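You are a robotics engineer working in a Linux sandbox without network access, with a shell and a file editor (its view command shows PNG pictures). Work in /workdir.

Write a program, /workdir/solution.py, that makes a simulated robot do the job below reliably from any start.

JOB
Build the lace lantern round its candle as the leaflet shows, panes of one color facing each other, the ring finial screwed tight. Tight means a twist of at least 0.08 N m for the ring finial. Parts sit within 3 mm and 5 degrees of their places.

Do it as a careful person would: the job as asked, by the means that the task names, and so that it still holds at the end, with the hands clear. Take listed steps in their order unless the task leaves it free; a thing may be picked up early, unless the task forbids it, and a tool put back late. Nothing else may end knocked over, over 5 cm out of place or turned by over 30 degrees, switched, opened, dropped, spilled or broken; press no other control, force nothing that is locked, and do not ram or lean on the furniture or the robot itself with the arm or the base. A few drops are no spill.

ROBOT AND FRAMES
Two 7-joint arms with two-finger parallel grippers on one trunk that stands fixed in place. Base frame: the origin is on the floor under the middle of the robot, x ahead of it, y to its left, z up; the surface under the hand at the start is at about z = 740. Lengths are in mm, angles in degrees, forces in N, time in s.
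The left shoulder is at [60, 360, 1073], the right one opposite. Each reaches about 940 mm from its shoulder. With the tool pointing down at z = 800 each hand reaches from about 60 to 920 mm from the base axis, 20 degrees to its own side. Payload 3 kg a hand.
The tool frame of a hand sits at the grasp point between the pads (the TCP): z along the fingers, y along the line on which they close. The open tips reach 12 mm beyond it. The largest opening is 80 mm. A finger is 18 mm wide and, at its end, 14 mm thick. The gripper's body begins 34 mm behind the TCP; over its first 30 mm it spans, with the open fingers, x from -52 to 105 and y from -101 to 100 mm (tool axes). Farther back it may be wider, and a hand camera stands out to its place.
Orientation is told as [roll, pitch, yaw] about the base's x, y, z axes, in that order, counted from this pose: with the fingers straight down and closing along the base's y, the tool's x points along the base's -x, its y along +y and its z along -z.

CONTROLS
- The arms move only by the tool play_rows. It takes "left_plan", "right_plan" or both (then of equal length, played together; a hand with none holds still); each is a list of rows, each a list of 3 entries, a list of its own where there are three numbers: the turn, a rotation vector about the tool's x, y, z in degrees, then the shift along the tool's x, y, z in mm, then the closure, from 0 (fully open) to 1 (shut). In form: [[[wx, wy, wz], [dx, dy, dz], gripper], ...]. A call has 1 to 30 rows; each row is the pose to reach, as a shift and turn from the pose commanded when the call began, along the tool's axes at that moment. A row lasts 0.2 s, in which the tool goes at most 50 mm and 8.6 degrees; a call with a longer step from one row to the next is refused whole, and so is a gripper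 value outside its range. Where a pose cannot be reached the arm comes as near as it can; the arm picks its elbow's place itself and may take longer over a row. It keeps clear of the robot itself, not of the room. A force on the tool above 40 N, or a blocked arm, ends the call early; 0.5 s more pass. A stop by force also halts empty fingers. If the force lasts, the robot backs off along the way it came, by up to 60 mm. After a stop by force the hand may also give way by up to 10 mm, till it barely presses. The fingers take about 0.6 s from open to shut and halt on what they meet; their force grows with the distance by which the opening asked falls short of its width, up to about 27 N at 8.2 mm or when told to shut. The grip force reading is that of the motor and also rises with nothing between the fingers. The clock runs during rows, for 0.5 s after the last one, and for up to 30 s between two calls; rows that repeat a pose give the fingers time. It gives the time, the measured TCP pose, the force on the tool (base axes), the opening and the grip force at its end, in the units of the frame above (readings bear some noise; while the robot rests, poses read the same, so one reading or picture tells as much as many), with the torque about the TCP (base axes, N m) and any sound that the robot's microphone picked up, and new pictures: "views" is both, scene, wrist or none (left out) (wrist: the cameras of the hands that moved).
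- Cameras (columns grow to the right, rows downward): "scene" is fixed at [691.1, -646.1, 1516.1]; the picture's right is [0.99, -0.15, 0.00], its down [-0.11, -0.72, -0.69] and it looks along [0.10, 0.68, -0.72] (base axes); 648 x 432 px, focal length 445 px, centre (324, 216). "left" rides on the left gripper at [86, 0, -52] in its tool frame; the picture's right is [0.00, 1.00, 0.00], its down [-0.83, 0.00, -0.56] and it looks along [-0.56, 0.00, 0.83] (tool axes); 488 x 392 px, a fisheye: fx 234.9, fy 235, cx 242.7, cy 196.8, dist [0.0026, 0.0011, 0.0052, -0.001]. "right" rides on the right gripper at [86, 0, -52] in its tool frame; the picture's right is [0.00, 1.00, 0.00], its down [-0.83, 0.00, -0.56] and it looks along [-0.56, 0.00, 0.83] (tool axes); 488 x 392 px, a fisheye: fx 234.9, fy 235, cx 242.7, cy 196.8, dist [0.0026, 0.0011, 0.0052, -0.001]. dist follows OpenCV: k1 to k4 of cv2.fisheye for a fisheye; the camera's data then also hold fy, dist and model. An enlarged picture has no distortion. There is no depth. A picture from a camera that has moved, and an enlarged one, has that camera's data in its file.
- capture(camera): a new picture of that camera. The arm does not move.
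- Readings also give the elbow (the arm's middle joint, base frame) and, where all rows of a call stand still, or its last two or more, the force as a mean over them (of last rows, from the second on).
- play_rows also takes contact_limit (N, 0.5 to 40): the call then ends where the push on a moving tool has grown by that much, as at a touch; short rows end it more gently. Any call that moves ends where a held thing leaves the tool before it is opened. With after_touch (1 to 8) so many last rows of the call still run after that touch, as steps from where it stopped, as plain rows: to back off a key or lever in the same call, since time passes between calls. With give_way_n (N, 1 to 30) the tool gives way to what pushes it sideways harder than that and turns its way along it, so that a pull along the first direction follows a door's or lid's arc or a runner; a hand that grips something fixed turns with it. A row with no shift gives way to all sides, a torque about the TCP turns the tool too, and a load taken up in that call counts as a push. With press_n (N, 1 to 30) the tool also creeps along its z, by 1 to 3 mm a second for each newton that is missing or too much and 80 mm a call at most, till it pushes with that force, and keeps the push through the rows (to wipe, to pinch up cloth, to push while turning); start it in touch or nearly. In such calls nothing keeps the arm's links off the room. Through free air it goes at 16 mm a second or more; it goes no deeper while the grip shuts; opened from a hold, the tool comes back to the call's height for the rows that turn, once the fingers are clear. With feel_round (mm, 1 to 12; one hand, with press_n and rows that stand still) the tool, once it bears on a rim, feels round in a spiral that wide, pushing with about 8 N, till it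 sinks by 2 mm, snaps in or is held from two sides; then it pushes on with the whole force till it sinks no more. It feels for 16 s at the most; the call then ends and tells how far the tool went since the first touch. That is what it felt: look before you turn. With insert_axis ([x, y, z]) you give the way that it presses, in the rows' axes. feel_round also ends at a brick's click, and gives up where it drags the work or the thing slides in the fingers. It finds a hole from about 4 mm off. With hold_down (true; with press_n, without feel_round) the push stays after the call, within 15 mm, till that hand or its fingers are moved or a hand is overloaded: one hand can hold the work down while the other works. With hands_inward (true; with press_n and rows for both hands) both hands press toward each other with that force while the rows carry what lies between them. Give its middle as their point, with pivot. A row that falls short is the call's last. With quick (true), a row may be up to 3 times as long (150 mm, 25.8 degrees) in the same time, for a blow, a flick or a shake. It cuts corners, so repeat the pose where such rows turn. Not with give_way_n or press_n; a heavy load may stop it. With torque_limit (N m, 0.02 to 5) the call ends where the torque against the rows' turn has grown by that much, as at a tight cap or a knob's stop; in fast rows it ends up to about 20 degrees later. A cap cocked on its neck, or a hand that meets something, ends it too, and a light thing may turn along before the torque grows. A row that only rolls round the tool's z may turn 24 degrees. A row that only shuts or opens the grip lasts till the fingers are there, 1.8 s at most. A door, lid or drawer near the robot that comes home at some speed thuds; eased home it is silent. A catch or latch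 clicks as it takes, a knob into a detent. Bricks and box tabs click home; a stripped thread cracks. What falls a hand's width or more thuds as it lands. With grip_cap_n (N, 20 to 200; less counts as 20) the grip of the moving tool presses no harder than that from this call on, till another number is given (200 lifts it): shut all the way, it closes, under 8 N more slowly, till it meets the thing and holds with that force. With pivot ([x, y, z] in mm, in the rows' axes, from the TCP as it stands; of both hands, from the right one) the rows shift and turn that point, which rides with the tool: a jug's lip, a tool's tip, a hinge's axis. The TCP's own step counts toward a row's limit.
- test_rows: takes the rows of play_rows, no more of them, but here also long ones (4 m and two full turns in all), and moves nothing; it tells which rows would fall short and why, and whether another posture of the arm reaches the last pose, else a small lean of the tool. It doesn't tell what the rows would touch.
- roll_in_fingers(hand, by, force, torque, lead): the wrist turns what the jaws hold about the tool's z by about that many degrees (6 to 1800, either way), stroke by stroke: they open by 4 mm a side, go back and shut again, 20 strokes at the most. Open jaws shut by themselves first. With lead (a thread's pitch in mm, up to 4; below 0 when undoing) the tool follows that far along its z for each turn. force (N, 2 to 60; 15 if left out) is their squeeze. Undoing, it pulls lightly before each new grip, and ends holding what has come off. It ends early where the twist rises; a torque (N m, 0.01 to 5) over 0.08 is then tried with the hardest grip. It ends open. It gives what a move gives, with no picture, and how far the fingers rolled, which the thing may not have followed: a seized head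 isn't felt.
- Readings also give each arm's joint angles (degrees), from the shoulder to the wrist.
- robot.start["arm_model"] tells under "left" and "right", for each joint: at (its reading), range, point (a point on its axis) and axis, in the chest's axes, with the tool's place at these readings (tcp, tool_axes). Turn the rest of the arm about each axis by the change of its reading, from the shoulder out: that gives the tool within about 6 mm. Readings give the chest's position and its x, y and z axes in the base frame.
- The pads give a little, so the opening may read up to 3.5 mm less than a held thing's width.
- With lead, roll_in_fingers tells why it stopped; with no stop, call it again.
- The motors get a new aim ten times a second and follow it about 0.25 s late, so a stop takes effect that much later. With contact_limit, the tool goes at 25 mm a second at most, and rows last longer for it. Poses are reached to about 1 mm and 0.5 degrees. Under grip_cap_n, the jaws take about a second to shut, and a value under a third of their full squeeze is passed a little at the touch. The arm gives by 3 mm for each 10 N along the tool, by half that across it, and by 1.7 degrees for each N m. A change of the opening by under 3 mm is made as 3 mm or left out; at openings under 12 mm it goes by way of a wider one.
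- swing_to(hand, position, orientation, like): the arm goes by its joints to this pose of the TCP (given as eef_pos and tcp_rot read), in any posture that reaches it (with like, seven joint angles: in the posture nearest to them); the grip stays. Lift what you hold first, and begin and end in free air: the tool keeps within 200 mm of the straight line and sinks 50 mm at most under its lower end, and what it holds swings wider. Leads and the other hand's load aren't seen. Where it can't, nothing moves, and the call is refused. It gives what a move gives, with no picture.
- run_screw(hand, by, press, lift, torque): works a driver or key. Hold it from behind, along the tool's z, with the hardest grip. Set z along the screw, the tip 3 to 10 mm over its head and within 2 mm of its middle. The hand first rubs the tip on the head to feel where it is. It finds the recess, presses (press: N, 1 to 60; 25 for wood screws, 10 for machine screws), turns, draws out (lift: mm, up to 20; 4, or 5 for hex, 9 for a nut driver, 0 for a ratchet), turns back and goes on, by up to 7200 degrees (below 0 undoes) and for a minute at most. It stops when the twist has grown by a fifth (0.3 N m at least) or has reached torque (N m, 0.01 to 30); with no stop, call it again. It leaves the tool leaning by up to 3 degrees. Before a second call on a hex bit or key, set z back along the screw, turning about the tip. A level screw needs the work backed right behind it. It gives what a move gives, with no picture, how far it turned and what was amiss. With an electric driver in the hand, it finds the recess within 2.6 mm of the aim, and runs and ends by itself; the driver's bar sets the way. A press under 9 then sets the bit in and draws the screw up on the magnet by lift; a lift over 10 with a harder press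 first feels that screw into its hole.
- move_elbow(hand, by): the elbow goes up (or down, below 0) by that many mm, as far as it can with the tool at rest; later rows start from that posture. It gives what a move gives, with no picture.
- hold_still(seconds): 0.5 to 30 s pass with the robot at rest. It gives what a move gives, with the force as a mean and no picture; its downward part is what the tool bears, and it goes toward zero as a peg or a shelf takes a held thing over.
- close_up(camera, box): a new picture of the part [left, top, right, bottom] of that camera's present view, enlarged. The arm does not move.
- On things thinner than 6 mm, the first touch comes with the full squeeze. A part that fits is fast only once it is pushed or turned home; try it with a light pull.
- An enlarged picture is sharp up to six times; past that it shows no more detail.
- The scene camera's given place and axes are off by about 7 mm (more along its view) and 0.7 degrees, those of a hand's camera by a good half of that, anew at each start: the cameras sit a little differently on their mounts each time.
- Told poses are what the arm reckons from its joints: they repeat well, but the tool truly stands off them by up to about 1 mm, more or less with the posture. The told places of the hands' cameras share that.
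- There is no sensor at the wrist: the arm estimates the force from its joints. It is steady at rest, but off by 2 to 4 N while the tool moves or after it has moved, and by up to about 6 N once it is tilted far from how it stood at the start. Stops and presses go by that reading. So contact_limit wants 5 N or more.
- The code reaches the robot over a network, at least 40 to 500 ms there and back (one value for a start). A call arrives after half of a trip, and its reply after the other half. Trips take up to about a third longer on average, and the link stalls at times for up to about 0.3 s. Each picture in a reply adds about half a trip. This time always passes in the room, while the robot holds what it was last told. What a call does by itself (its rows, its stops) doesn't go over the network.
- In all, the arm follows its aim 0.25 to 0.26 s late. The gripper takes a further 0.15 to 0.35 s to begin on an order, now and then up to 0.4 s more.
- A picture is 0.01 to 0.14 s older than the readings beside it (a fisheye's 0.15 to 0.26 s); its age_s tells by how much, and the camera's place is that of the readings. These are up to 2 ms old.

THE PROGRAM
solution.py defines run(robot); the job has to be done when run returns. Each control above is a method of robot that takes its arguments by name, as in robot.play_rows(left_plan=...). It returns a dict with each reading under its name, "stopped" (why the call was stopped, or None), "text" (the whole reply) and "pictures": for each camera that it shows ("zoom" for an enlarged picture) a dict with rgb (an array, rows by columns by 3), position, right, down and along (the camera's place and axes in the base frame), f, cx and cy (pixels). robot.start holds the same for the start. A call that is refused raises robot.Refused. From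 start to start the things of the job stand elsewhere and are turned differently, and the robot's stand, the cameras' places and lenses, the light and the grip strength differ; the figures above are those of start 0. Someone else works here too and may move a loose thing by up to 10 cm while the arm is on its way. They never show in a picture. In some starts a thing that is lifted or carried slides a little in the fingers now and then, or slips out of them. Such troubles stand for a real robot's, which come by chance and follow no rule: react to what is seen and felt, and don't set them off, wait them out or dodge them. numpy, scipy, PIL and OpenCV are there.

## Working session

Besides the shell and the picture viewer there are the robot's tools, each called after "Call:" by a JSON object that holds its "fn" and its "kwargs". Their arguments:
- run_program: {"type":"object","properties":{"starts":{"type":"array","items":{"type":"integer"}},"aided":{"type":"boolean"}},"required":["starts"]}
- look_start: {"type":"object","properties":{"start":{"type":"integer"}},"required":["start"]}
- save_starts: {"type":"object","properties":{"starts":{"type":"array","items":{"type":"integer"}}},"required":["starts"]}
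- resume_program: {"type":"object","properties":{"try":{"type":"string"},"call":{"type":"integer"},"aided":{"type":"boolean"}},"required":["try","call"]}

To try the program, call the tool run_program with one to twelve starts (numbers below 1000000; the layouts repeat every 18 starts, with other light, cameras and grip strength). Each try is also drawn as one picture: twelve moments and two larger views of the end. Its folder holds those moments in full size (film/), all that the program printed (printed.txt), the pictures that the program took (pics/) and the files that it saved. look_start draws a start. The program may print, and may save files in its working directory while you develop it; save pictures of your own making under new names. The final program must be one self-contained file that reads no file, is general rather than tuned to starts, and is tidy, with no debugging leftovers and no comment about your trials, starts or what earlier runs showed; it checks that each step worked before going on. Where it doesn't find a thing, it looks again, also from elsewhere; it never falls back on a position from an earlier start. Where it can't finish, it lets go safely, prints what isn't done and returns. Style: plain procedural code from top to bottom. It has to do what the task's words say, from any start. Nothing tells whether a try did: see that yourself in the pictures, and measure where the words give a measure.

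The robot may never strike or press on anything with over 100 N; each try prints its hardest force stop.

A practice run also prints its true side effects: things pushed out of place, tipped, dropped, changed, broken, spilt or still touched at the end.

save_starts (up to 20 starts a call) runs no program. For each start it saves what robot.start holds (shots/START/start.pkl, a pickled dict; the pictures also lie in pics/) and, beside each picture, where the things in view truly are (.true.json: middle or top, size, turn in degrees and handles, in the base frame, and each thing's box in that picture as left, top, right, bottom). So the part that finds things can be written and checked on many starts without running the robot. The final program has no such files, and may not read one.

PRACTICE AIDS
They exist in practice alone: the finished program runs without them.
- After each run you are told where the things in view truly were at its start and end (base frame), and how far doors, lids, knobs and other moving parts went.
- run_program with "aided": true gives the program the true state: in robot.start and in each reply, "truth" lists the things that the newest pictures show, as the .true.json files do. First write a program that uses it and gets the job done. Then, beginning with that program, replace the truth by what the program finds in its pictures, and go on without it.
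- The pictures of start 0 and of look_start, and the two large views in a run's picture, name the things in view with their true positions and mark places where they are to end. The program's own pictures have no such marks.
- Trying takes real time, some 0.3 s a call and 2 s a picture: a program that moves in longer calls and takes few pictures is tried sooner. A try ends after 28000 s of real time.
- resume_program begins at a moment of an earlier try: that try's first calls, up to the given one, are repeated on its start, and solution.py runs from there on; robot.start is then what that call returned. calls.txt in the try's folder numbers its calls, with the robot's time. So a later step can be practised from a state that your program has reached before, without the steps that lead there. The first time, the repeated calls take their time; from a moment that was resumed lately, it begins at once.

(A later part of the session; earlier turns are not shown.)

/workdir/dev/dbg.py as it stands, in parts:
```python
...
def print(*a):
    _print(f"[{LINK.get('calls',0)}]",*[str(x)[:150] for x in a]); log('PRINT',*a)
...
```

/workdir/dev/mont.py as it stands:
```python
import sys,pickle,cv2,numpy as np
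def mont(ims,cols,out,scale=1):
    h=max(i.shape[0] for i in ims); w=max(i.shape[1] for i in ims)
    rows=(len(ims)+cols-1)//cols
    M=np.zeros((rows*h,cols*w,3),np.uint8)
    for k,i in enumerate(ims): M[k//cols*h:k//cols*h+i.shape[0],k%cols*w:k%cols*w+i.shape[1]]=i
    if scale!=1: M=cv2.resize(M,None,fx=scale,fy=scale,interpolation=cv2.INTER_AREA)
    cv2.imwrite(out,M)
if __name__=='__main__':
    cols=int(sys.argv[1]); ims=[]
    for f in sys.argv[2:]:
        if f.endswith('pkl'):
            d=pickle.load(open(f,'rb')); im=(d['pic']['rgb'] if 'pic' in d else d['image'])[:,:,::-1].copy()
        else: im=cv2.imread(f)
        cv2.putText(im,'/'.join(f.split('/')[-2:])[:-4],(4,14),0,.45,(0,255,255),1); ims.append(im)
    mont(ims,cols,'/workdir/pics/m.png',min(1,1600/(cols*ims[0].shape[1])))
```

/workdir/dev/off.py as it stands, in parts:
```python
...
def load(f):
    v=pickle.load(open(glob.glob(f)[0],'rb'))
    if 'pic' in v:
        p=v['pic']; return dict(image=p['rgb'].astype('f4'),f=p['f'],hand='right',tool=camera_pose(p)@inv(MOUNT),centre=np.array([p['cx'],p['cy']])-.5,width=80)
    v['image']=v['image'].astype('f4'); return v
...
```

Call:
{"fn": "run_program", "kwargs": {"starts": [37,39,40,42,43,44,45,46,47,48,51,53], "aided": true}}

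```text
start 37: the program ran to its end; ended at 879 s after 496 calls; force stops 0; side effects: none; picture: runs/033_start37/film.png
truly, at the start (base frame, mm): lantern plinth middle [782.0, -78.0, 750.0], turned -79.0 degrees; candle socket middle [847.0, -219.0, 755.0], turned -72.0 degrees; votive candle middle [900.0, 195.0, 764.0], turned 59.0 degrees; grooved post middle [705.0, 131.0, 814.0], turned -111.0 degrees; grooved post middle [656.0, 149.0, 814.0], turned -111.0 degrees; grooved post middle [608.0, 168.0, 814.0], turned -111.0 degrees; grooved post middle [559.0, 187.0, 814.0], turned -111.0 degrees; pink lace pane middle [743.0, -420.0, 799.0], turned -77.0 degrees; teal lace pane middle [692.0, -431.0, 799.0], turned -77.0 degrees; teal lace pane middle [794.0, -408.0, 799.0], turned -77.0 degrees; pink lace pane middle [844.0, -396.0, 799.0], turned -77.0 degrees; crown frame middle [639.0, 34.0, 749.0], turned -74.0 degrees; lantern roof middle [692.0, -282.0, 770.0], turned -83.0 degrees; ring finial middle [812.0, 114.0, 747.0], turned -16.0 degrees; pane stand middle [771.0, -413.0, 750.0], turned 13.0 degrees; post stand middle [632.0, 159.0, 751.0], turned -21.0 degrees
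truly, at the end (base frame, mm): lantern plinth middle [647.0, -102.0, 750.0], turned -119.0 degrees; candle socket middle [647.0, -102.0, 761.0], turned -62.0 degrees; votive candle middle [647.0, -103.0, 774.0], turned -36.0 degrees; grooved post middle [704.0, -86.0, 814.0], turned -29.0 degrees; grooved post middle [631.0, -45.0, 814.0], turned -30.0 degrees; grooved post middle [590.0, -118.0, 814.0], turned -30.0 degrees; grooved post middle [663.0, -159.0, 814.0], turned 150.0 degrees; pink lace pane middle [611.0, -81.0, 814.0], turned -119.0 degrees; teal lace pane middle [668.0, -66.0, 814.0], turned -29.0 degrees; teal lace pane middle [627.0, -139.0, 814.0], turned -29.0 degrees; pink lace pane middle [684.0, -123.0, 814.0], turned -119.0 degrees; crown frame middle [647.0, -102.0, 879.0], turned -30.0 degrees; lantern roof middle [647.0, -102.0, 909.0], turned -31.0 degrees; ring finial middle [647.0, -102.0, 953.0], turned 32.0 degrees; purple satin spool middle [535.0, 473.0, 774.0], turned 11.0 degrees; red satin spool middle [525.0, 526.0, 774.0], turned -169.0 degrees
[298] Setback with the finial: the left hand was stopped on its way: stopped in row 3 (left hand): the held thing left the tool; the commanded pose is now t
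[315] Setback with the finial: the left hand was stopped on its way: stopped in row 3 (left hand): the held thing left the tool; the commanded pose is now t
[332] Setback with the finial: the left hand was stopped on its way: stopped in row 3 (left hand): the held thing left the tool; the commanded pose is now t
[495] The lantern is built and its finial is tight.

start 39: the program ran to its end; ended at 859 s after 563 calls; force stops 0; side effects: none; picture: runs/033_start39/film.png
truly, at the start (base frame, mm): lantern plinth middle [767.0, -117.0, 750.0], turned -47.0 degrees; candle socket middle [851.0, -227.0, 755.0], turned 78.0 degrees; votive candle middle [792.0, 133.0, 764.0], turned 34.0 degrees; grooved post middle [735.0, 186.0, 814.0], turned -65.0 degrees; grooved post middle [688.0, 164.0, 814.0], turned -65.0 degrees; grooved post middle [640.0, 142.0, 814.0], turned -65.0 degrees; grooved post middle [593.0, 120.0, 814.0], turned -65.0 degrees; pink lace pane middle [783.0, -421.0, 799.0], turned -54.0 degrees; teal lace pane middle [741.0, -451.0, 799.0], turned -54.0 degrees; teal lace pane middle [825.0, -390.0, 799.0], turned -54.0 degrees; pink lace pane middle [867.0, -359.0, 799.0], turned -54.0 degrees; crown frame middle [663.0, 42.0, 749.0], turned -43.0 degrees; lantern roof middle [693.0, -276.0, 770.0], turned -63.0 degrees; ring finial middle [610.0, -173.0, 747.0], turned -22.0 degrees; post stand middle [664.0, 153.0, 751.0], turned 25.0 degrees; pane stand middle [806.0, -404.0, 750.0], turned 36.0 degrees
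truly, at the end (base frame, mm): lantern plinth middle [647.0, -117.0, 750.0], turned -17.0 degrees; candle socket middle [647.0, -118.0, 761.0], turned 76.0 degrees; votive candle middle [647.0, -118.0, 774.0], turned -37.0 degrees; grooved post middle [675.0, -170.0, 814.0], turned 72.0 degrees; grooved post middle [595.0, -145.0, 814.0], turned -18.0 degrees; grooved post middle [620.0, -64.0, 814.0], turned 163.0 degrees; grooved post middle [700.0, -89.0, 814.0], turned 162.0 degrees; pink lace pane middle [607.0, -104.0, 814.0], turned -107.0 degrees; teal lace pane middle [660.0, -76.0, 814.0], turned -17.0 degrees; teal lace pane middle [634.0, -157.0, 814.0], turned -17.0 degrees; pink lace pane middle [688.0, -130.0, 814.0], turned -107.0 degrees; crown frame middle [647.0, -117.0, 879.0], turned -18.0 degrees; lantern roof middle [647.0, -117.0, 909.0], turned -108.0 degrees; ring finial middle [647.0, -117.0, 953.0], turned 32.0 degrees; purple satin spool middle [535.0, 473.0, 774.0], turned 11.0 degrees; red satin spool middle [525.0, 526.0, 774.0], turned -169.0 degrees
[49] Setback with the plinth: the left hand was stopped on its way: stopped in row 5 (left hand): the held thing left the tool; the commanded pose is now t
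[120] Setback with the finial: the right hand was stopped on its way: stopped in row 3 (right hand): the held thing left the tool; the commanded pose is now
[230] Setback with the post 2: the left hand was stopped on its way: stopped in row 5 (left hand): the held thing left the tool; the commanded pose is now t
[562] The lantern is built and its finial is tight.

start 40: the program ran to its end; ended at 1234 s after 600 calls; force stops 3, the hardest at 60 N; side effects: none; picture: runs/033_start40/film.png
truly, at the start (base frame, mm): lantern plinth middle [800.0, -132.0, 750.0], turned -97.0 degrees; candle socket middle [874.0, -278.0, 755.0], turned 177.0 degrees; votive candle middle [790.0, 99.0, 764.0], turned 23.0 degrees; grooved post middle [754.0, 195.0, 814.0], turned -85.0 degrees; grooved post middle [702.0, 190.0, 814.0], turned -85.0 degrees; grooved post middle [650.0, 186.0, 814.0], turned -85.0 degrees; grooved post middle [598.0, 181.0, 814.0], turned -85.0 degrees; pink lace pane middle [754.0, -419.0, 799.0], turned -82.0 degrees; teal lace pane middle [703.0, -425.0, 799.0], turned -82.0 degrees; teal lace pane middle [806.0, -412.0, 799.0], turned -82.0 degrees; pink lace pane middle [858.0, -405.0, 799.0], turned -82.0 degrees; crown frame middle [635.0, 57.0, 749.0], turned -57.0 degrees; lantern roof middle [686.0, -256.0, 770.0], turned -88.0 degrees; ring finial middle [632.0, -142.0, 747.0], turned 64.0 degrees; post stand middle [676.0, 188.0, 751.0], turned 5.0 degrees; purple satin spool middle [535.0, 473.0, 774.0], turned 11.0 degrees
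truly, at the end (base frame, mm): lantern plinth middle [635.0, -101.0, 750.0], turned -79.0 degrees; candle socket middle [635.0, -102.0, 761.0], turned -80.0 degrees; votive candle middle [635.0, -101.0, 774.0], turned -35.0 degrees; grooved post middle [684.0, -135.0, 814.0], turned -170.0 degrees; grooved post middle [601.0, -150.0, 814.0], turned -170.0 degrees; grooved post middle [585.0, -67.0, 814.0], turned -170.0 degrees; grooved post middle [668.0, -52.0, 814.0], turned -170.0 degrees; pink lace pane middle [676.0, -93.0, 814.0], turned -80.0 degrees; teal lace pane middle [627.0, -60.0, 814.0], turned 10.0 degrees; teal lace pane middle [643.0, -142.0, 814.0], turned 10.0 degrees; pink lace pane middle [594.0, -108.0, 814.0], turned -79.0 degrees; crown frame middle [634.0, -101.0, 879.0], turned -170.0 degrees; lantern roof middle [678.0, 19.0, 770.0], turned 10.0 degrees; ring finial middle [678.0, 19.0, 820.0], turned -173.0 degrees; purple satin spool middle [535.0, 473.0, 774.0], turned 11.0 degrees; red satin spool middle [525.0, 526.0, 774.0], turned -169.0 degrees
[342] Setback with the finial: the lantern is not where it stood.
[404] Setback with the finial: the lantern is not where it stood.
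[437] Setback with the finial: the lantern is not where it stood.
[469] Setback with the finial: the left hand was stopped on its way: stopped in row 14 (left hand): the force on the tool passed its limit at 40 N (the read
[500] Setback with the finial: the lantern is not where it stood.
[530] Setback with the finial: the lantern is not where it stood.
[560] Setback with the finial: the left hand was stopped on its way: stopped in row 15 (left hand): the force on the tool passed its limit at 60 N (the read
[594] Setback with the finial: the lantern is not where it stood.
[594] Stopped: no way on with the finial. Not fitted: finial.
[596] In clearing the left hand: the left hand was stopped on its way: stopped in row 28 (left hand): the force on the tool passed its limit at 48 N (the re

start 42: the program ran to its end; ended at 1268 s after 784 calls; force stops 0; side effects: none; picture: runs/033_start42/film.png
truly, at the start (base frame, mm): lantern plinth middle [752.0, -44.0, 750.0], turned -67.0 degrees; candle socket middle [838.0, -146.0, 755.0], turned -66.0 degrees; votive candle middle [780.0, 257.0, 764.0], turned 169.0 degrees; grooved post middle [734.0, 190.0, 814.0], turned -102.0 degrees; grooved post middle [683.0, 201.0, 814.0], turned -102.0 degrees; grooved post middle [632.0, 211.0, 814.0], turned -102.0 degrees; grooved post middle [581.0, 222.0, 814.0], turned -102.0 degrees; pink lace pane middle [793.0, -327.0, 799.0], turned -104.0 degrees; teal lace pane middle [742.0, -314.0, 799.0], turned -104.0 degrees; teal lace pane middle [843.0, -339.0, 799.0], turned -104.0 degrees; pink lace pane middle [894.0, -351.0, 799.0], turned -104.0 degrees; crown frame middle [639.0, 104.0, 749.0], turned -74.0 degrees; lantern roof middle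 [672.0, -175.0, 770.0], turned -49.0 degrees; ring finial middle [794.0, 130.0, 747.0], turned -122.0 degrees; post stand middle [657.0, 206.0, 751.0], turned -12.0 degrees; purple satin spool middle [535.0, 544.0, 774.0], turned 11.0 degrees
truly, at the end (base frame, mm): lantern plinth middle [657.0, -37.0, 750.0], turned -162.0 degrees; candle socket middle [656.0, -37.0, 761.0], turned 168.0 degrees; votive candle middle [657.0, -37.0, 774.0], turned -170.0 degrees; grooved post middle [683.0, 17.0, 814.0], turned -162.0 degrees; grooved post middle [604.0, -10.0, 814.0], turned 18.0 degrees; grooved post middle [630.0, -90.0, 814.0], turned -161.0 degrees; grooved post middle [710.0, -63.0, 814.0], turned 109.0 degrees; pink lace pane middle [697.0, -23.0, 814.0], turned 109.0 degrees; teal lace pane middle [644.0, 3.0, 814.0], turned 18.0 degrees; teal lace pane middle [670.0, -77.0, 814.0], turned -162.0 degrees; pink lace pane middle [617.0, -50.0, 814.0], turned 108.0 degrees; crown frame middle [657.0, -36.0, 879.0], turned -72.0 degrees; lantern roof middle [657.0, -36.0, 909.0], turned -72.0 degrees; ring finial middle [794.0, 130.0, 747.0], turned -122.0 degrees; purple satin spool middle [535.0, 544.0, 774.0], turned 11.0 degrees; red satin spool middle [525.0, 597.0, 774.0], turned -169.0 degrees
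[87] Setback with the candle: the candle does not sit in its place.
[139] Setback with the candle: the fingers missed the candle.
[305] Setback with the pink 0: no hand gets at the pink 0.
[342] Setback with the pink 0: no hand gets at the pink 0.
[378] Setback with the pink 0: no hand gets at the pink 0.
[414] Setback with the pink 0: no hand gets at the pink 0.
[556] Setback with the finial: the finial is not where it should be.
[591] Setback with the finial: the finial is not where it should be.
[626] Setback with the finial: the finial is not where it should be.
[662] Setback with the finial: the finial is not where it should be.
[697] Setback with the finial: the finial is not where it should be.
[733] Setback with the finial: the finial is not where it should be.
[758] Setback with the finial: the hands did not get to their lookouts.
[782] Setback with the finial: the hands did not get to their lookouts.
[782] Stopped: no way on with the finial. Not fitted: finial.

start 43: the program ran to its end; ended at 915 s after 463 calls; force stops 0; side effects: none; picture: runs/033_start43/film.png
truly, at the start (base frame, mm): lantern plinth middle [758.0, -46.0, 750.0], turned -61.0 degrees; candle socket middle [822.0, -157.0, 755.0], turned -50.0 degrees; votive candle middle [823.0, 190.0, 764.0], turned 42.0 degrees; grooved post middle [733.0, 261.0, 814.0], turned -114.0 degrees; grooved post middle [686.0, 282.0, 814.0], turned -114.0 degrees; grooved post middle [638.0, 304.0, 814.0], turned -114.0 degrees; grooved post middle [591.0, 325.0, 814.0], turned -114.0 degrees; pink lace pane middle [741.0, -350.0, 799.0], turned -79.0 degrees; teal lace pane middle [690.0, -360.0, 799.0], turned -79.0 degrees; teal lace pane middle [792.0, -340.0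, 799.0], turned -79.0 degrees; pink lace pane middle [843.0, -330.0, 799.0], turned -79.0 degrees; crown frame middle [652.0, 80.0, 749.0], turned -51.0 degrees; lantern roof middle [692.0, -211.0, 770.0], turned -83.0 degrees; ring finial middle [596.0, -26.0, 747.0], turned -48.0 degrees; post stand middle [662.0, 293.0, 751.0], turned -24.0 degrees; leaf pair middle [737.0, -656.0, 745.0], turned -84.0 degrees
truly, at the end (base frame, mm): lantern plinth middle [656.0, -76.0, 750.0], turned -17.0 degrees; candle socket middle [657.0, -76.0, 761.0], turned -2.0 degrees; votive candle middle [657.0, -75.0, 774.0], turned -65.0 degrees; grooved post middle [709.0, -49.0, 814.0], turned 162.0 degrees; grooved post middle [629.0, -24.0, 814.0], turned 162.0 degrees; grooved post middle [604.0, -104.0, 814.0], turned 162.0 degrees; grooved post middle [684.0, -129.0, 814.0], turned -108.0 degrees; pink lace pane middle [617.0, -64.0, 814.0], turned -108.0 degrees; teal lace pane middle [669.0, -36.0, 814.0], turned -17.0 degrees; teal lace pane middle [644.0, -117.0, 814.0], turned -17.0 degrees; pink lace pane middle [697.0, -89.0, 814.0], turned -107.0 degrees; crown frame middle [656.0, -77.0, 879.0], turned -108.0 degrees; lantern roof middle [657.0, -77.0, 909.0], turned -18.0 degrees; ring finial middle [657.0, -77.0, 953.0], turned 32.0 degrees; purple satin spool middle [535.0, 544.0, 774.0], turned 11.0 degrees; red satin spool middle [525.0, 597.0, 774.0], turned -169.0 degrees
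[462] The lantern is built and its finial is tight.

start 44: the program ran to its end; ended at 818 s after 445 calls; force stops 0; side effects: none; picture: runs/033_start44/film.png
truly, at the start (base frame, mm): lantern plinth middle [756.0, 1.0, 750.0], turned -102.0 degrees; candle socket middle [814.0, -153.0, 755.0], turned -50.0 degrees; votive candle middle [757.0, 220.0, 764.0], turned 76.0 degrees; grooved post middle [725.0, 343.0, 814.0], turned -71.0 degrees; grooved post middle [675.0, 327.0, 814.0], turned -71.0 degrees; grooved post middle [626.0, 310.0, 814.0], turned -71.0 degrees; grooved post middle [577.0, 293.0, 814.0], turned -71.0 degrees; pink lace pane middle [705.0, -314.0, 799.0], turned -79.0 degrees; teal lace pane middle [654.0, -324.0, 799.0], turned -79.0 degrees; teal lace pane middle [756.0, -304.0, 799.0], turned -79.0 degrees; pink lace pane middle [807.0, -294.0, 799.0], turned -79.0 degrees; crown frame middle [610.0, 148.0, 749.0], turned -85.0 degrees; lantern roof middle [627.0, -116.0, 770.0], turned 23.0 degrees; ring finial middle [581.0, -14.0, 747.0], turned -25.0 degrees; post stand middle [651.0, 318.0, 751.0], turned 19.0 degrees; purple satin spool middle [499.0, 579.0, 774.0], turned 11.0 degrees
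truly, at the end (base frame, mm): lantern plinth middle [704.0, 12.0, 750.0], turned -69.0 degrees; candle socket middle [704.0, 11.0, 761.0], turned 43.0 degrees; votive candle middle [703.0, 12.0, 774.0], turned 109.0 degrees; grooved post middle [758.0, -12.0, 814.0], turned -69.0 degrees; grooved post middle [680.0, -42.0, 814.0], turned -160.0 degrees; grooved post middle [650.0, 36.0, 814.0], turned -159.0 degrees; grooved post middle [728.0, 66.0, 814.0], turned -160.0 degrees; pink lace pane middle [719.0, -28.0, 814.0], turned 21.0 degrees; teal lace pane middle [664.0, -3.0, 814.0], turned -69.0 degrees; teal lace pane middle [743.0, 27.0, 814.0], turned -69.0 degrees; pink lace pane middle [689.0, 51.0, 814.0], turned 20.0 degrees; crown frame middle [704.0, 12.0, 879.0], turned -159.0 degrees; lantern roof middle [704.0, 11.0, 909.0], turned 21.0 degrees; ring finial middle [704.0, 11.0, 953.0], turned 91.0 degrees; purple satin spool middle [499.0, 579.0, 774.0], turned 11.0 degrees; post stand middle [651.0, 318.0, 751.0], turned 19.0 degrees
[444] The lantern is built and its finial is tight.

start 45: the program ran to its end; ended at 883 s after 447 calls; force stops 0; side effects: none; picture: runs/033_start45/film.png
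truly, at the start (base frame, mm): lantern plinth middle [769.0, -80.0, 750.0], turned -73.0 degrees; candle socket middle [882.0, -280.0, 755.0], turned 131.0 degrees; votive candle middle [862.0, 236.0, 764.0], turned 6.0 degrees; grooved post middle [739.0, 267.0, 814.0], turned -40.0 degrees; grooved post middle [705.0, 227.0, 814.0], turned -40.0 degrees; grooved post middle [671.0, 188.0, 814.0], turned -40.0 degrees; grooved post middle [637.0, 148.0, 814.0], turned -40.0 degrees; pink lace pane middle [741.0, -420.0, 799.0], turned -79.0 degrees; teal lace pane middle [690.0, -430.0, 799.0], turned -79.0 degrees; teal lace pane middle [792.0, -410.0, 799.0], turned -79.0 degrees; pink lace pane middle [843.0, -400.0, 799.0], turned -79.0 degrees; crown frame middle [657.0, 51.0, 749.0], turned -65.0 degrees; lantern roof middle [685.0, -259.0, 770.0], turned -75.0 degrees; ring finial middle [603.0, -65.0, 747.0], turned 158.0 degrees; post stand middle [688.0, 207.0, 751.0], turned 50.0 degrees; purple satin spool middle [535.0, 473.0, 774.0], turned 11.0 degrees
truly, at the end (base frame, mm): lantern plinth middle [648.0, -101.0, 750.0], turned 153.0 degrees; candle socket middle [648.0, -101.0, 761.0], turned 12.0 degrees; votive candle middle [647.0, -100.0, 774.0], turned 51.0 degrees; grooved post middle [667.0, -158.0, 814.0], turned 62.0 degrees; grooved post middle [592.0, -119.0, 814.0], turned -28.0 degrees; grooved post middle [630.0, -45.0, 814.0], turned 152.0 degrees; grooved post middle [705.0, -83.0, 814.0], turned -28.0 degrees; pink lace pane middle [611.0, -82.0, 814.0], turned -118.0 degrees; teal lace pane middle [668.0, -64.0, 814.0], turned -27.0 degrees; teal lace pane middle [629.0, -138.0, 814.0], turned -28.0 degrees; pink lace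 pane middle [686.0, -121.0, 814.0], turned -117.0 degrees; crown frame middle [648.0, -101.0, 879.0], turned -118.0 degrees; lantern roof middle [648.0, -101.0, 909.0], turned -118.0 degrees; ring finial middle [648.0, -101.0, 953.0], turned 22.0 degrees; purple satin spool middle [535.0, 473.0, 774.0], turned 11.0 degrees; red satin spool middle [525.0, 526.0, 774.0], turned -169.0 degrees
[446] The lantern is built and its finial is tight.

start 46: the program ran to its end; ended at 1029 s after 483 calls; force stops 0; side effects: none; picture: runs/033_start46/film.png
truly, at the start (base frame, mm): lantern plinth middle [789.0, -11.0, 750.0], turned -99.0 degrees; candle socket middle [863.0, -146.0, 755.0], turned 95.0 degrees; votive candle middle [828.0, 213.0, 764.0], turned -126.0 degrees; grooved post middle [722.0, 307.0, 814.0], turned -62.0 degrees; grooved post middle [676.0, 282.0, 814.0], turned -62.0 degrees; grooved post middle [630.0, 258.0, 814.0], turned -62.0 degrees; grooved post middle [584.0, 234.0, 814.0], turned -62.0 degrees; pink lace pane middle [787.0, -324.0, 799.0], turned -94.0 degrees; teal lace pane middle [735.0, -320.0, 799.0], turned -94.0 degrees; teal lace pane middle [839.0, -328.0, 799.0], turned -94.0 degrees; pink lace pane middle [890.0, -331.0, 799.0], turned -94.0 degrees; crown frame middle [672.0, 120.0, 749.0], turned -72.0 degrees; lantern roof middle [713.0, -175.0, 770.0], turned -96.0 degrees; ring finial middle [607.0, -68.0, 747.0], turned -96.0 degrees; post stand middle [653.0, 270.0, 751.0], turned 28.0 degrees; pane stand middle [815.0, -326.0, 750.0], turned -4.0 degrees
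truly, at the end (base frame, mm): lantern plinth middle [689.0, -18.0, 750.0], turned -91.0 degrees; candle socket middle [689.0, -18.0, 761.0], turned -34.0 degrees; votive candle middle [690.0, -18.0, 774.0], turned 106.0 degrees; grooved post middle [730.0, -61.0, 814.0], turned 179.0 degrees; grooved post middle [646.0, -60.0, 814.0], turned 179.0 degrees; grooved post middle [648.0, 24.0, 814.0], turned 179.0 degrees; grooved post middle [732.0, 23.0, 814.0], turned 178.0 degrees; pink lace pane middle [731.0, -19.0, 814.0], turned 89.0 degrees; teal lace pane middle [689.0, -61.0, 814.0], turned -1.0 degrees; teal lace pane middle [690.0, 23.0, 814.0], turned 179.0 degrees; pink lace pane middle [647.0, -17.0, 814.0], turned 89.0 degrees; crown frame middle [689.0, -19.0, 879.0], turned -91.0 degrees; lantern roof middle [689.0, -19.0, 909.0], turned -92.0 degrees; ring finial middle [689.0, -19.0, 953.0], turned 87.0 degrees; purple satin spool middle [535.0, 544.0, 774.0], turned 11.0 degrees; red satin spool middle [525.0, 597.0, 774.0], turned -169.0 degrees
[255] Setback with the teal 1: the right hand was stopped on its way: stopped in row 5 (right hand): the held thing left the tool; the commanded pose is now
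[482] The lantern is built and its finial is tight.

start 47: the program ran to its end; ended at 756 s after 450 calls; force stops 0; side effects: none; picture: runs/033_start47/film.png
truly, at the start (base frame, mm): lantern plinth middle [781.0, -76.0, 750.0], turned -99.0 degrees; candle socket middle [877.0, -278.0, 755.0], turned -97.0 degrees; votive candle middle [931.0, 212.0, 764.0], turned -78.0 degrees; grooved post middle [768.0, 141.0, 814.0], turned -98.0 degrees; grooved post middle [716.0, 148.0, 814.0], turned -98.0 degrees; grooved post middle [665.0, 154.0, 814.0], turned -98.0 degrees; grooved post middle [613.0, 161.0, 814.0], turned -98.0 degrees; pink lace pane middle [761.0, -413.0, 799.0], turned -93.0 degrees; teal lace pane middle [709.0, -411.0, 799.0], turned -93.0 degrees; teal lace pane middle [813.0, -416.0, 799.0], turned -93.0 degrees; pink lace pane middle [865.0, -418.0, 799.0], turned -93.0 degrees; crown frame middle [639.0, 34.0, 749.0], turned -74.0 degrees; lantern roof middle [656.0, -276.0, 770.0], turned 179.0 degrees; ring finial middle [605.0, -138.0, 747.0], turned -5.0 degrees; post stand middle [690.0, 151.0, 751.0], turned -8.0 degrees; pane stand middle [790.0, -414.0, 750.0], turned -3.0 degrees
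truly, at the end (base frame, mm): lantern plinth middle [648.0, -99.0, 750.0], turned -98.0 degrees; candle socket middle [647.0, -100.0, 761.0], turned 166.0 degrees; votive candle middle [647.0, -99.0, 774.0], turned -161.0 degrees; grooved post middle [695.0, -64.0, 814.0], turned -8.0 degrees; grooved post middle [612.0, -52.0, 814.0], turned -8.0 degrees; grooved post middle [600.0, -135.0, 814.0], turned -9.0 degrees; grooved post middle [683.0, -147.0, 814.0], turned -8.0 degrees; pink lace pane middle [689.0, -106.0, 814.0], turned 82.0 degrees; teal lace pane middle [654.0, -58.0, 814.0], turned 172.0 degrees; teal lace pane middle [641.0, -142.0, 814.0], turned 172.0 degrees; pink lace pane middle [606.0, -93.0, 814.0], turned 82.0 degrees; crown frame middle [648.0, -99.0, 879.0], turned -8.0 degrees; lantern roof middle [647.0, -100.0, 909.0], turned 171.0 degrees; ring finial middle [647.0, -100.0, 953.0], turned 81.0 degrees; purple satin spool middle [535.0, 473.0, 774.0], turned 11.0 degrees; red satin spool middle [525.0, 526.0, 774.0], turned -169.0 degrees
[449] The lantern is built and its finial is tight.

start 48: the program ran to its end; ended at 731 s after 398 calls; force stops 0; side effects: none; picture: runs/033_start48/film.png
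truly, at the start (base frame, mm): lantern plinth middle [737.0, 57.0, 750.0], turned 55.0 degrees; candle socket middle [847.0, -30.0, 755.0], turned 49.0 degrees; votive candle middle [762.0, 306.0, 764.0], turned 129.0 degrees; grooved post middle [744.0, 397.0, 814.0], turned -76.0 degrees; grooved post middle [693.0, 385.0, 814.0], turned -76.0 degrees; grooved post middle [643.0, 373.0, 814.0], turned -76.0 degrees; grooved post middle [592.0, 360.0, 814.0], turned -76.0 degrees; pink lace pane middle [759.0, -205.0, 799.0], turned -83.0 degrees; teal lace pane middle [707.0, -211.0, 799.0], turned -83.0 degrees; teal lace pane middle [810.0, -198.0, 799.0], turned -83.0 degrees; pink lace pane middle [862.0, -191.0, 799.0], turned -83.0 degrees; crown frame middle [640.0, 243.0, 749.0], turned -55.0 degrees; lantern roof middle [665.0, -81.0, 770.0], turned -42.0 degrees; ring finial middle [613.0, 32.0, 747.0], turned 127.0 degrees; red satin spool middle [525.0, 738.0, 774.0], turned -169.0 degrees; purple satin spool middle [535.0, 685.0, 774.0], turned 11.0 degrees
truly, at the end (base frame, mm): lantern plinth middle [656.0, 69.0, 750.0], turned 96.0 degrees; candle socket middle [656.0, 69.0, 761.0], turned -22.0 degrees; grooved post middle [693.0, 115.0, 814.0], turned -174.0 degrees; grooved post middle [609.0, 106.0, 814.0], turned -174.0 degrees; grooved post middle [702.0, 32.0, 814.0], turned -174.0 degrees; grooved post middle [619.0, 23.0, 814.0], turned -174.0 degrees; pink lace pane middle [698.0, 74.0, 814.0], turned 96.0 degrees; teal lace pane middle [652.0, 111.0, 814.0], turned 6.0 degrees; teal lace pane middle [660.0, 27.0, 814.0], turned 6.0 degrees; pink lace pane middle [614.0, 64.0, 814.0], turned -84.0 degrees; crown frame middle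 [656.0, 70.0, 879.0], turned 6.0 degrees; lantern roof middle [656.0, 69.0, 909.0], turned -84.0 degrees; ring finial middle [656.0, -147.0, 762.0], turned 62.0 degrees; post stand middle [668.0, 379.0, 751.0], turned 14.0 degrees; purple satin spool middle [535.0, 685.0, 774.0], turned 11.0 degrees; leaf pair middle [737.0, -514.0, 745.0], turned -84.0 degrees
[338] Setback with the finial: the right hand was stopped on its way: it fell short.
[341] Setback with the finial: the right hand was stopped on its way: it fell short.
[344] Setback with the finial: the right hand was stopped on its way: it fell short.
[347] Setback with the finial: the right hand was stopped on its way: it fell short.
[355] Setback with the finial: the right hand was stopped on its way: it fell short.
[363] Setback with the finial: the right hand was stopped on its way: it fell short.
[386] Setback with the finial: the right hand was stopped on its way: it fell short.
[389] Setback with the finial: the right hand was stopped on its way: it fell short.
[389] Stopped: no way on with the finial. Not fitted: finial.

start 51: the program ran to its end; ended at 910 s after 549 calls; force stops 0; side effects: none; picture: runs/033_start51/film.png
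truly, at the start (base frame, mm): lantern plinth middle [746.0, 39.0, 750.0], turned -72.0 degrees; candle socket middle [781.0, -114.0, 755.0], turned 132.0 degrees; votive candle middle [831.0, 189.0, 764.0], turned -88.0 degrees; grooved post middle [693.0, 308.0, 814.0], turned -107.0 degrees; grooved post middle [644.0, 324.0, 814.0], turned -107.0 degrees; grooved post middle [594.0, 339.0, 814.0], turned -107.0 degrees; grooved post middle [544.0, 355.0, 814.0], turned -107.0 degrees; pink lace pane middle [777.0, -311.0, 799.0], turned -43.0 degrees; teal lace pane middle [741.0, -349.0, 799.0], turned -43.0 degrees; teal lace pane middle [812.0, -273.0, 799.0], turned -43.0 degrees; pink lace pane middle [848.0, -235.0, 799.0], turned -43.0 degrees; crown frame middle [603.0, 140.0, 749.0], turned -74.0 degrees; lantern roof middle [656.0, -176.0, 770.0], turned -38.0 degrees; ring finial middle [585.0, -67.0, 747.0], turned -6.0 degrees; post stand middle [619.0, 332.0, 751.0], turned -17.0 degrees; pane stand middle [796.0, -290.0, 750.0], turned 47.0 degrees
truly, at the end (base frame, mm): lantern plinth middle [673.0, -20.0, 750.0], turned -30.0 degrees; candle socket middle [672.0, -20.0, 761.0], turned 119.0 degrees; votive candle middle [672.0, -20.0, 774.0], turned -127.0 degrees; grooved post middle [615.0, -35.0, 814.0], turned 149.0 degrees; grooved post middle [657.0, 37.0, 814.0], turned -31.0 degrees; grooved post middle [730.0, -5.0, 814.0], turned 149.0 degrees; grooved post middle [688.0, -77.0, 814.0], turned -121.0 degrees; pink lace pane middle [636.0, 1.0, 814.0], turned -120.0 degrees; teal lace pane middle [694.0, 17.0, 814.0], turned -30.0 degrees; teal lace pane middle [651.0, -56.0, 814.0], turned -30.0 degrees; pink lace pane middle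 [709.0, -41.0, 814.0], turned -120.0 degrees; crown frame middle [673.0, -20.0, 879.0], turned -31.0 degrees; lantern roof middle [673.0, -20.0, 909.0], turned -31.0 degrees; ring finial middle [673.0, -20.0, 953.0], turned 39.0 degrees; purple satin spool middle [499.0, 579.0, 774.0], turned 11.0 degrees; post stand middle [619.0, 332.0, 751.0], turned -17.0 degrees
[138] Setback with the post 1: the left hand was stopped on its way: stopped in row 4 (left hand): the held thing left the tool; the commanded pose is now t
[180] Setback with the post 1: the fingers missed the post 1.
[548] The lantern is built and its finial is tight.

start 53: the program ran to its end; ended at 907 s after 461 calls; force stops 0; side effects: none; picture: runs/033_start53/film.png
truly, at the start (base frame, mm): lantern plinth middle [755.0, 26.0, 750.0], turned -65.0 degrees; candle socket middle [854.0, -84.0, 755.0], turned 31.0 degrees; votive candle middle [598.0, 45.0, 764.0], turned 2.0 degrees; grooved post middle [776.0, 378.0, 814.0], turned -79.0 degrees; grooved post middle [725.0, 368.0, 814.0], turned -79.0 degrees; grooved post middle [674.0, 358.0, 814.0], turned -79.0 degrees; grooved post middle [623.0, 348.0, 814.0], turned -79.0 degrees; pink lace pane middle [762.0, -273.0, 799.0], turned -78.0 degrees; teal lace pane middle [711.0, -284.0, 799.0], turned -78.0 degrees; teal lace pane middle [813.0, -263.0, 799.0], turned -78.0 degrees; pink lace pane middle [863.0, -252.0, 799.0], turned -78.0 degrees; crown frame middle [639.0, 175.0, 749.0], turned -74.0 degrees; lantern roof middle [692.0, -141.0, 770.0], turned -83.0 degrees; ring finial middle [637.0, -22.0, 747.0], turned 89.0 degrees; green satin spool middle [514.0, 720.0, 774.0], turned 11.0 degrees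; red satin spool middle [525.0, 667.0, 774.0], turned -169.0 degrees
truly, at the end (base frame, mm): lantern plinth middle [694.0, 4.0, 750.0], turned -141.0 degrees; candle socket middle [695.0, 4.0, 761.0], turned -59.0 degrees; votive candle middle [695.0, 4.0, 774.0], turned -135.0 degrees; grooved post middle [688.0, -55.0, 814.0], turned -52.0 degrees; grooved post middle [754.0, -2.0, 814.0], turned 128.0 degrees; grooved post middle [701.0, 63.0, 814.0], turned 129.0 degrees; grooved post middle [636.0, 11.0, 814.0], turned 129.0 degrees; pink lace pane middle [720.0, -29.0, 814.0], turned 39.0 degrees; teal lace pane middle [661.0, -22.0, 814.0], turned -52.0 degrees; teal lace pane middle [727.0, 31.0, 814.0], turned -51.0 degrees; pink lace pane middle [668.0, 37.0, 814.0], turned 39.0 degrees; crown frame middle [695.0, 4.0, 879.0], turned -52.0 degrees; lantern roof middle [695.0, 4.0, 909.0], turned 37.0 degrees; ring finial middle [695.0, 4.0, 953.0], turned 28.0 degrees; purple satin spool middle [535.0, 614.0, 774.0], turned 11.0 degrees; post stand middle [700.0, 363.0, 751.0], turned 11.0 degrees
[460] The lantern is built and its finial is tight.
```

```bash
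cd /workdir; f=runs/033_start40/log.txt; n=$(grep -a -n '===== roof' $f | cut -d: -f1); sed -n "$n,\$p" $f | grep -a -v ' photo ' | cut -c1-150 | head -48
```

```text
[283 585s] ===== roof real 1362
[286 596s]   refine roof share 0.88 sure 0.8 moved [1.5 0. ] err [-1.3  1.2 -1.5] yaw -0.1 tilt 0.0/0
[288 599s]   refine roof share 0.96 sure 0.87 moved [0.3 0. ] err [-1.5  1.5 -1.5] yaw -0.1 tilt 0.1/0
[290 603s]   feel left 0.9 F [0.1, -2.6, -0.8]
[291 605s]   jaws right 0 -> 23.6
[292 607s]   took roof right lean 0 spare 171
[294 610s]   held roof 0.86 change [-0.  -0.1  0.3 -0.2 -0.5  0.1] err [-1.8  1.6 -2.4] yaw 0.1 tilt 0.1/0
[294 610s]   lantern 0.68 [638.98 -91.8  739.78] 101.7 err [-2.   1.2 -0.2] yaw -0.3 tilt 0.0/0
[294 610s]   seat 0.92 [-0.8 -0.6 -0.4 -0.  -0.  -0. ] part off [ 2.9 -0.4 34.8  0.1 -0.   0.4]
[296 613s]   held roof 0.94 change [-0.   0.  -0.1  0.  -0.  -0. ] err [-1.   1.4 -1.2] yaw 0.6 tilt 0.1/0
[296 613s]   lantern 0.79 [638.82 -91.81 739.26] 102.1 err [-2.2  1.2 -0.7] yaw 0.1 tilt 0.0/0
[296 613s]   seat 0.82 [ 0.2 -0.1 -0.3  0.  -0.  -0. ] part off [-1.2 -0.4 14.4  0.1 -0.1 -0.5]
[298 615s]   held roof 0.9 change [ 0.  0.  0. -0. -0.  0.] err [-2.2  1.1 -1.8] yaw 0.1 tilt 0.5/0
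[298 615s]   lantern 0.85 [638.77 -91.95 739.08] 102.1 err [-2.2  1.  -0.9] yaw 0.1 tilt 0.0/0
[298 615s]   seat 0.84 [ 0.2 -0.1 -0.2 -0.   0.   0. ] part off [-0.2  0.2 14.   0.4  0.4 -0. ]
[301 621s]   feel left 1.3 F [-0.2, -1.7, -0.6]
[302 622s]   feel left 1.3 F [0.7, -1.5, -1.5]
[303 623s]   jaws right 36 -> 35.6
[305 625s]   lantern 0.9 [638.81 -91.71 737.89] 102.0 err [-2.2  1.3 -2.1] yaw -0.0 tilt 0.0/0
[305 625s]   seated 0.91 [ 0.3  0.2  0.   0.3  0.1 -0. ] err [-1.9  1.5 -1.7] yaw -0.1 tilt 0.3/0
[305 625s] ===== finial real 1437
[307 630s]   refine finial share 0.8 sure 0.72 moved [1.2 1.6] err [0.6 0.9 2.3] yaw 0.8 tilt 100.2/104
[309 633s]   refine finial share 0.78 sure 0.72 moved [0.5 1.8] err [0.3 0.9 2.3] yaw 0.5 tilt 101.9/104
[311 637s]   feel left 0.9 F [0.5, -1.7, -0.9]
[312 638s]   jaws right 0 -> 19.2
[313 640s]   took finial right lean 3 spare 53
[313 640s] == hand over right
[316 650s]   seen 1.0 [-0.8  0.8 -1.8  1.8 -0.2 -0.3]
[318 653s]   seen 0.96 [-0.2  0.1 -0.5  0.4  0.2  1.3]
[320 657s]   feel left 0.3 F [-2.4, -2.4, 1.1]
[321 658s]   jaws left 0 -> 5.3
[322 660s]   jaws right 35.6 -> 35.3
[324 667s] ===== handed real 1516
[326 672s]   held finial 0.97 change [ 1.7  0.  -0.2 -0.1 -3.2 -0.1] err [ 0.9  0.4 -1.4] yaw 0.2 tilt 3.5/0
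[326 672s]   lantern 0.87 [640.77 -93.08 738.7 ] 101.9 err [-0.2 -0.1 -1.3] yaw -0.1 tilt 0.0/0
[326 672s]   seat 0.88 [-0.2 -0.1 -0.3  0.   0.   0.1] part off [ 1.3  0.7 35.7 -0.1  3.5  0.2]
[328 675s]   held finial 0.98 change [ 0.1  0.  -0.1  0.1  0.1 -0. ] err [-0.1  0.8 -0.7] yaw -0.1 tilt 0.4/4
[328 675s]   lantern 0.94 [640.98 -93.08 738.73] 102.0 err [-0.  -0.1 -1.3] yaw 0.0 tilt 0.0/0
[328 675s]   seat 0.94 [-0.2 -0.  -0.2 -0.  -0.  -0. ] part off [ 0.3  0.2 15.  -0.  -0.4 -0.1]
[331 680s]   feel left 2.5 F [-1.5, 0.2, 4.3]
[334 683s]   held finial 0.98 change [ 0.1 -0.1  0.   0.2 -2.8  0.3] err [-0.1  0.1 -1.8] yaw -0.4 tilt 3.2/0
[334 683s]   lantern 0.37 [640.85 -93.69 740.06] 101.9 err [-0.1 -0.7  0.1] yaw -0.1 tilt 0.0/0
[334 683s]   seat 0.06 [-0.1 -0.5  0.2 -0.  -0.  -0. ] part off [-1.5  0.7 33.4 -0.   3.2 -0.2]
[336 686s]   held finial 1.0 change [-0.2  0.   0.2  0.1  0.2  0.1] err [ 0.4  0.3 -2. ] yaw -0.0 tilt 0.4/4
[336 686s]   lantern 0.42 [640.74 -93.3  738.37] 101.9 err [-0.3 -0.3 -1.6] yaw -0.1 tilt 0.0/0
[336 686s]   seat 0.22 [ 0.2  0.1 -0.  -0.  -0.   0.7] part off [-0.7 -0.6 15.9  0.4 -0.2 -0.7]
[338 688s]   held finial 0.98 change [ 0.1 -0.  -0.  -0.  -0.1 -0.1] err [-0.5  0.6 -1.1] yaw -0.4 tilt 0.1/3
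[338 688s]   lantern 0.38 [640.23 -93.09 738.9 ] 101.9 err [-0.8 -0.1 -1.1] yaw -0.1 tilt 0.0/0
```

```bash
cd /workdir; f=runs/033_start40/log.txt; n=$(grep -a -n '^\[338 ' $f | tail -1 | cut -d: -f1); sed -n "$n,\$p" $f | grep -a -v -e ' photo ' -e 'TROUBLE' | cut -c1-130 | head -14; cd dev; cat > /tmp/t.py <<'EOF'
exec(open('/workdir/dev/off.py').read())
ims=[]
for f in sorted(glob.glob('/workdir/runs/033_start40/v*.pkl')):
    v=pickle.load(open(f,'rb'))
    if v['call'] in (328,334,338,342):
        print(f[-20:],v['call'],[(t['name'],t['centre'],t['tilt']) for t in v['truth'] if 'roof' in t['name'] or 'finial' in t['name'] or 'crown' in t['name']])
        ims.append(cv2.resize(v['image'][:,:,::-1],(400,330)))
cv2.imwrite('/tmp/m.png',np.hstack(ims))
EOF
python3 /tmp/t.py
```

```text
[338 688s]   seat 0.24 [ 0.4  0.1  0.5  0.   0.  -0.6] part off [-0.8 -0.3 13.7 -0.1  0.1  1.4]
[340 690s]   held finial 1.0 change [-0.1 -0.   0.  -0.1  0.1  0.2] err [ 0.4  0.5 -1.6] yaw -0.8 tilt 0.3/4
[340 690s]   lantern 0.51 [638.72 -90.92 741.78] 102.0 err [-2.3  2.1  1.8] yaw -0.0 tilt 0.0/0
[340 690s]   seat 0.41 [ 0.2  0.2 -0.1  0.  -0.   0.9] part off [-1.9 -1.6 12.  -0.2 -0.3 -1.7]
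[342 692s]   held finial 1.0 change [ 0.1  0.  -0.1 -0.  -0.1 -0.2] err [ 0.1  0.5 -1.8] yaw -0.1 tilt 0.2/3
[342 692s] PRINT Setback with the finial: the lantern is not where it stood.
[342 692s] RECOVER finial
[342 692s] ===== mishap real 1583
[349 702s]   refine lantern share 0.42 sure 0.0 moved [1.6 0.4] err [-1.5  0.7  1.7] yaw -0.4 tilt 0.0/0
[350 702s]   refine lantern share 0.16 sure 0.13 moved [3.2 1.8] err [  4.6 233.8  -0.1] yaw -7.9 tilt 0.0/0
[351 702s]   refine lantern share 0.18 sure 0.1 moved [3.6 5.3] err [ -4.1 293.8   0.4] yaw -11.4 tilt 0.0/0
[352 702s]   refine lantern share 0.14 sure 0.08 moved [2.9 8.7] err [ -2.5 271.2  -0. ] yaw -9.4 tilt 0.1/0
[353 702s]   refine lantern share 0.18 sure 0.1 moved [8.4 9.3] err [ -4.2 299.    0.4] yaw -11.5 tilt 0.0/0
[359 719s]   refine lantern share 0.41 sure 0.0 moved [1.  0.2] err [-1.5  2.6  1.6] yaw -0.2 tilt 0.1/0
t40/v102_line_up.pkl 328 [('crown frame', [640.0, -93.0, 879.0], 0), ('lantern roof', [641.0, -93.0, 909.0], 0), ('ring finial', [641.0, -94.0, 966.0], 4)]
t40/v103_line_up.pkl 334 [('crown frame', [641.0, -94.0, 879.0], 0), ('lantern roof', [641.0, -94.0, 937.0], 0), ('ring finial', [641.0, -94.0, 987.0], 0)]
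t40/v105_line_up.pkl 338 [('crown frame', [640.0, -93.0, 879.0], 0), ('lantern roof', [640.0, -91.0, 917.0], 3), ('ring finial', [641.0, -94.0, 966.0], 3)]
t40/v107_line_up.pkl 342 [('crown frame', [640.0, -93.0, 879.0], 0), ('lantern roof', [637.0, -88.0, 920.0], 3), ('ring finial', [638.0, -91.0, 970.0], 3)]
```

View /tmp/m.png

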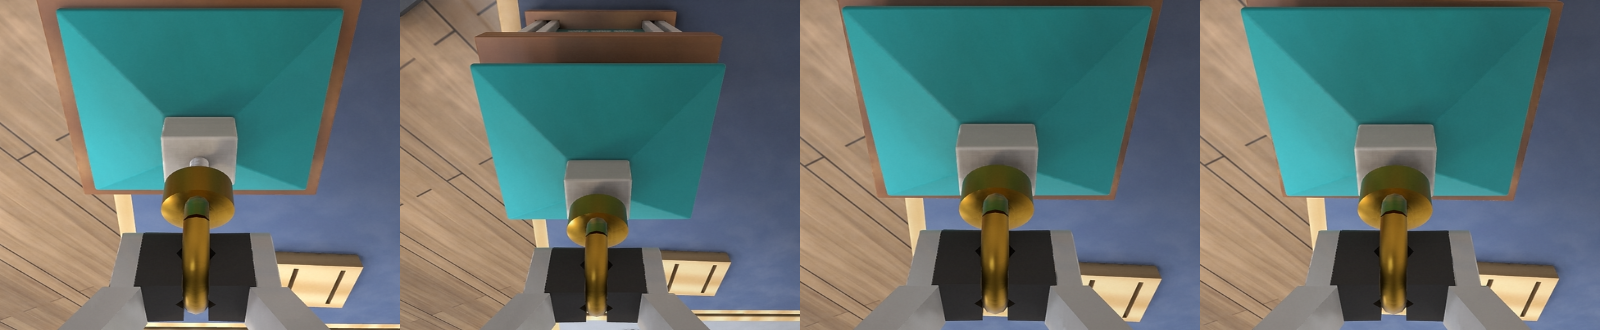

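```bash
cd /workdir; for d in runs/033*; do f=$d/log.txt; n=$(grep -a -n '===== handed' $f | head -1 | cut -d: -f1); [ -z "$n" ] && continue; echo $d; sed -n "$n,\$p" $f | grep -a -e 'held fin' -e 'feel' -e 'turned' | awk '/turned/{if(!t++)print substr($0,1,95);next} !t{print}' | sed -e 's/^\[[^]]*\] *//' -e 's/held finial//' | awk 'NR==1{a=$0} /feel/&&!s++{print "  ",a; print "  ",p; print "  ",$0} /turned/{print "  ",$0} {p=$0}'; done | cut -c1-110
```

```text
runs/033_start37
    0.93 change [-0.4 -0.1  0.1 -0.1 -2.6  1.2] err [ 0.7  0.4 -1.2] yaw -1.0 tilt 2.4/1
    0.93 change [ 0.3 -0.2 -0.4 -0.2  0.3 -0.3] err [ 0.3  0.8 -0.7] yaw -0.4 tilt 0.5/4
   feel left 3.4 F [0.4, -0.2, 6.0]
   photo 122 see_turned r f 356 track [-0.3 -0.3 -0.1 -0.1  0.2 -1.3]
runs/033_start39
    0.95 change [ 0.5 -0.   1.1  0.4 -3.   0.8] err [ 1.3  0.5 -2.2] yaw -0.6 tilt 3.4/1
    1.0 change [ 0.3  0.1 -0.2  0.1 -0.1 -0.1] err [ 0.1 -0.2 -0.3] yaw 0.2 tilt 0.2/3
   feel left 1.3 F [1.6, -0.2, 3.0]
   photo 179 see_turned r f 375 track [ 0.2  0.2 -1.5  0.  -0.2 -0. ]
runs/033_start40
    0.97 change [ 1.7  0.  -0.2 -0.1 -3.2 -0.1] err [ 0.9  0.4 -1.4] yaw 0.2 tilt 3.5/0
    0.98 change [ 0.1  0.  -0.1  0.1  0.1 -0. ] err [-0.1  0.8 -0.7] yaw -0.1 tilt 0.4/4
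   feel left 2.5 F [-1.5, 0.2, 4.3]
runs/033_start43
    0.92 change [ 0.6 -0.   1.   0.3 -2.7  0.6] err [ 1.1  0.9 -2.1] yaw -0.7 tilt 3.2/0
    0.97 change [ 0.3  0.  -0.1  0.1 -0.4 -0. ] err [ 0.5  0.5 -0.3] yaw 0.1 tilt 0.1/4
   feel left 0.9 F [-1.0, 0.1, 1.7]
   photo 113 see_turned r f 395 track [ 0.2  0.2 -1.  -0.3 -0.2  0.5]
runs/033_start44
    0.95 change [ 0.1 -0.1  0.3  0.5 -2.5  0.3] err [ 0.1  0.2 -3. ] yaw -0.0 tilt 2.7/1
    0.98 change [ 0.7  0.  -0.5  0.  -0.4  0.1] err [ 0.2  0.8 -2.4] yaw -0.6 tilt 0.5/3
   feel left 3.4 F [-0.7, -1.6, 8.6]
   photo 106 see_turned l f 375 track [ 1.   0.6 -0.7 -0.1 -0.1  0.3]
runs/033_start45
    0.92 change [-0.6 -0.1  1.3 -0.1 -2.1  0.1] err [ 1.7  1.2 -1.6] yaw 0.1 tilt 2.0/1
    0.93 change [ 0.3 -0.  -0.4 -0.   0.  -0.1] err [ 0.7  0.1 -0. ] yaw 0.5 tilt 0.1/3
   feel left 3.7 F [0.7, -1.3, 6.7]
   photo 105 see_turned r f 343 track [ 0.   0.3 -0.3 -0.  -0.1  0.3]
runs/033_start46
    0.91 change [ 0.5  0.2  0.5 -1.3 -3.  -0.2] err [ 1.1  0.6 -1.6] yaw 0.5 tilt 3.4/2
    1.0 change [ 0.1 -0.1  0.  -0.2 -0.2  0. ] err [-0.1  1.3 -1.8] yaw 0.5 tilt 0.4/3
   feel left 1.6 F [-1.7, -0.4, 3.6]
   photo 123 see_turned l f 399 track [ 0.4  0.6 -1.9  0.3  0.2  0.2]
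runs/033_start47
    0.97 change [ 0.5 -0.1  0.4 -0.1 -3.7  0.5] err [ 0.5  0.1 -2.2] yaw -0.6 tilt 3.7/1
    0.97 change [ 0.4 -0.  -0.3 -0.  -0.2 -0.1] err [ 0.1  0.6 -1.3] yaw -1.0 tilt 0.3/3
   feel left 1.5 F [0.9, 0.1, 2.4]
   photo 105 see_turned l f 364 track [ 0.3  0.4 -1.4  0.2  0.   0.1]
runs/033_start48
    0.98 change [-1.8  0.1  0.9 -0.4  0.2 -0.5] err [-1.   0.8 -2.1] yaw 0.2 tilt 12.4/13
    0.98 change [-1.8  0.1  0.9 -0.4  0.2 -0.5] err [-1.   0.8 -2.1] yaw 0.2 tilt 12.4/13
   feel left 0.3 F [-0.6, -0.6, -0.8]
runs/033_start51
   feel left 5.9 F [-0.3, 1.3, -0.7]
   
   feel left 5.9 F [-0.3, 1.3, -0.7]
   photo 166 see_turned r f 396 track [ 0.9  0.7 -0.1 -0.1 -0.2  0. ]
runs/033_start53
    0.93 change [ 0.5  0.1  1.2  0.1 -2.9  1. ] err [ 0.4  0.5 -2.2] yaw -1.4 tilt 3.3/0
    0.93 change [ 0.1 -0.  -0.1 -0.  -0.   0. ] err [ 0.5 -0.6 -0.9] yaw -1.0 tilt 0.1/3
   feel left 1.7 F [0.1, -0.2, 3.0]
   photo 107 see_turned r f 388 track [ 1.   1.  -1.  -0.1 -0.1 -0.2]
```

```bash
cd /workdir; f=runs/033_start48/log.txt; n=$(grep -a -n '===== handed' $f | head -1| cut -d: -f1); sed -n "$n,\$p" $f | grep -a -v -e ' photo ' | cut -c1-130 | head -8; sed -n 333,341p runs/033_start48/calls.txt | cut -c1-300
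```

```text
[337 639s] ===== handed real 1412
[338 643s]   TROUBLE in go the right hand was stopped on its way: it fell short
[338 643s] PRINT Setback with the finial: the right hand was stopped on its way: it fell short.
[338 643s] RECOVER finial
[338 643s] ===== mishap real 1419
[341 646s]   TROUBLE in go the right hand was stopped on its way: it fell short
[341 646s]   TROUBLE in recover the right hand was stopped on its way: it fell short
[341 646s] PRINT Setback with the finial: the right hand was stopped on its way: it fell short.
333 630.0 s play_rows
334 631.3 s play_rows
335 632.6 s play_rows
336 634.2 s play_rows
337 639.2 s play_rows
338 642.9 s play_rows
339 644.0 s play_rows
340 644.9 s play_rows
341 645.8 s play_rows
```

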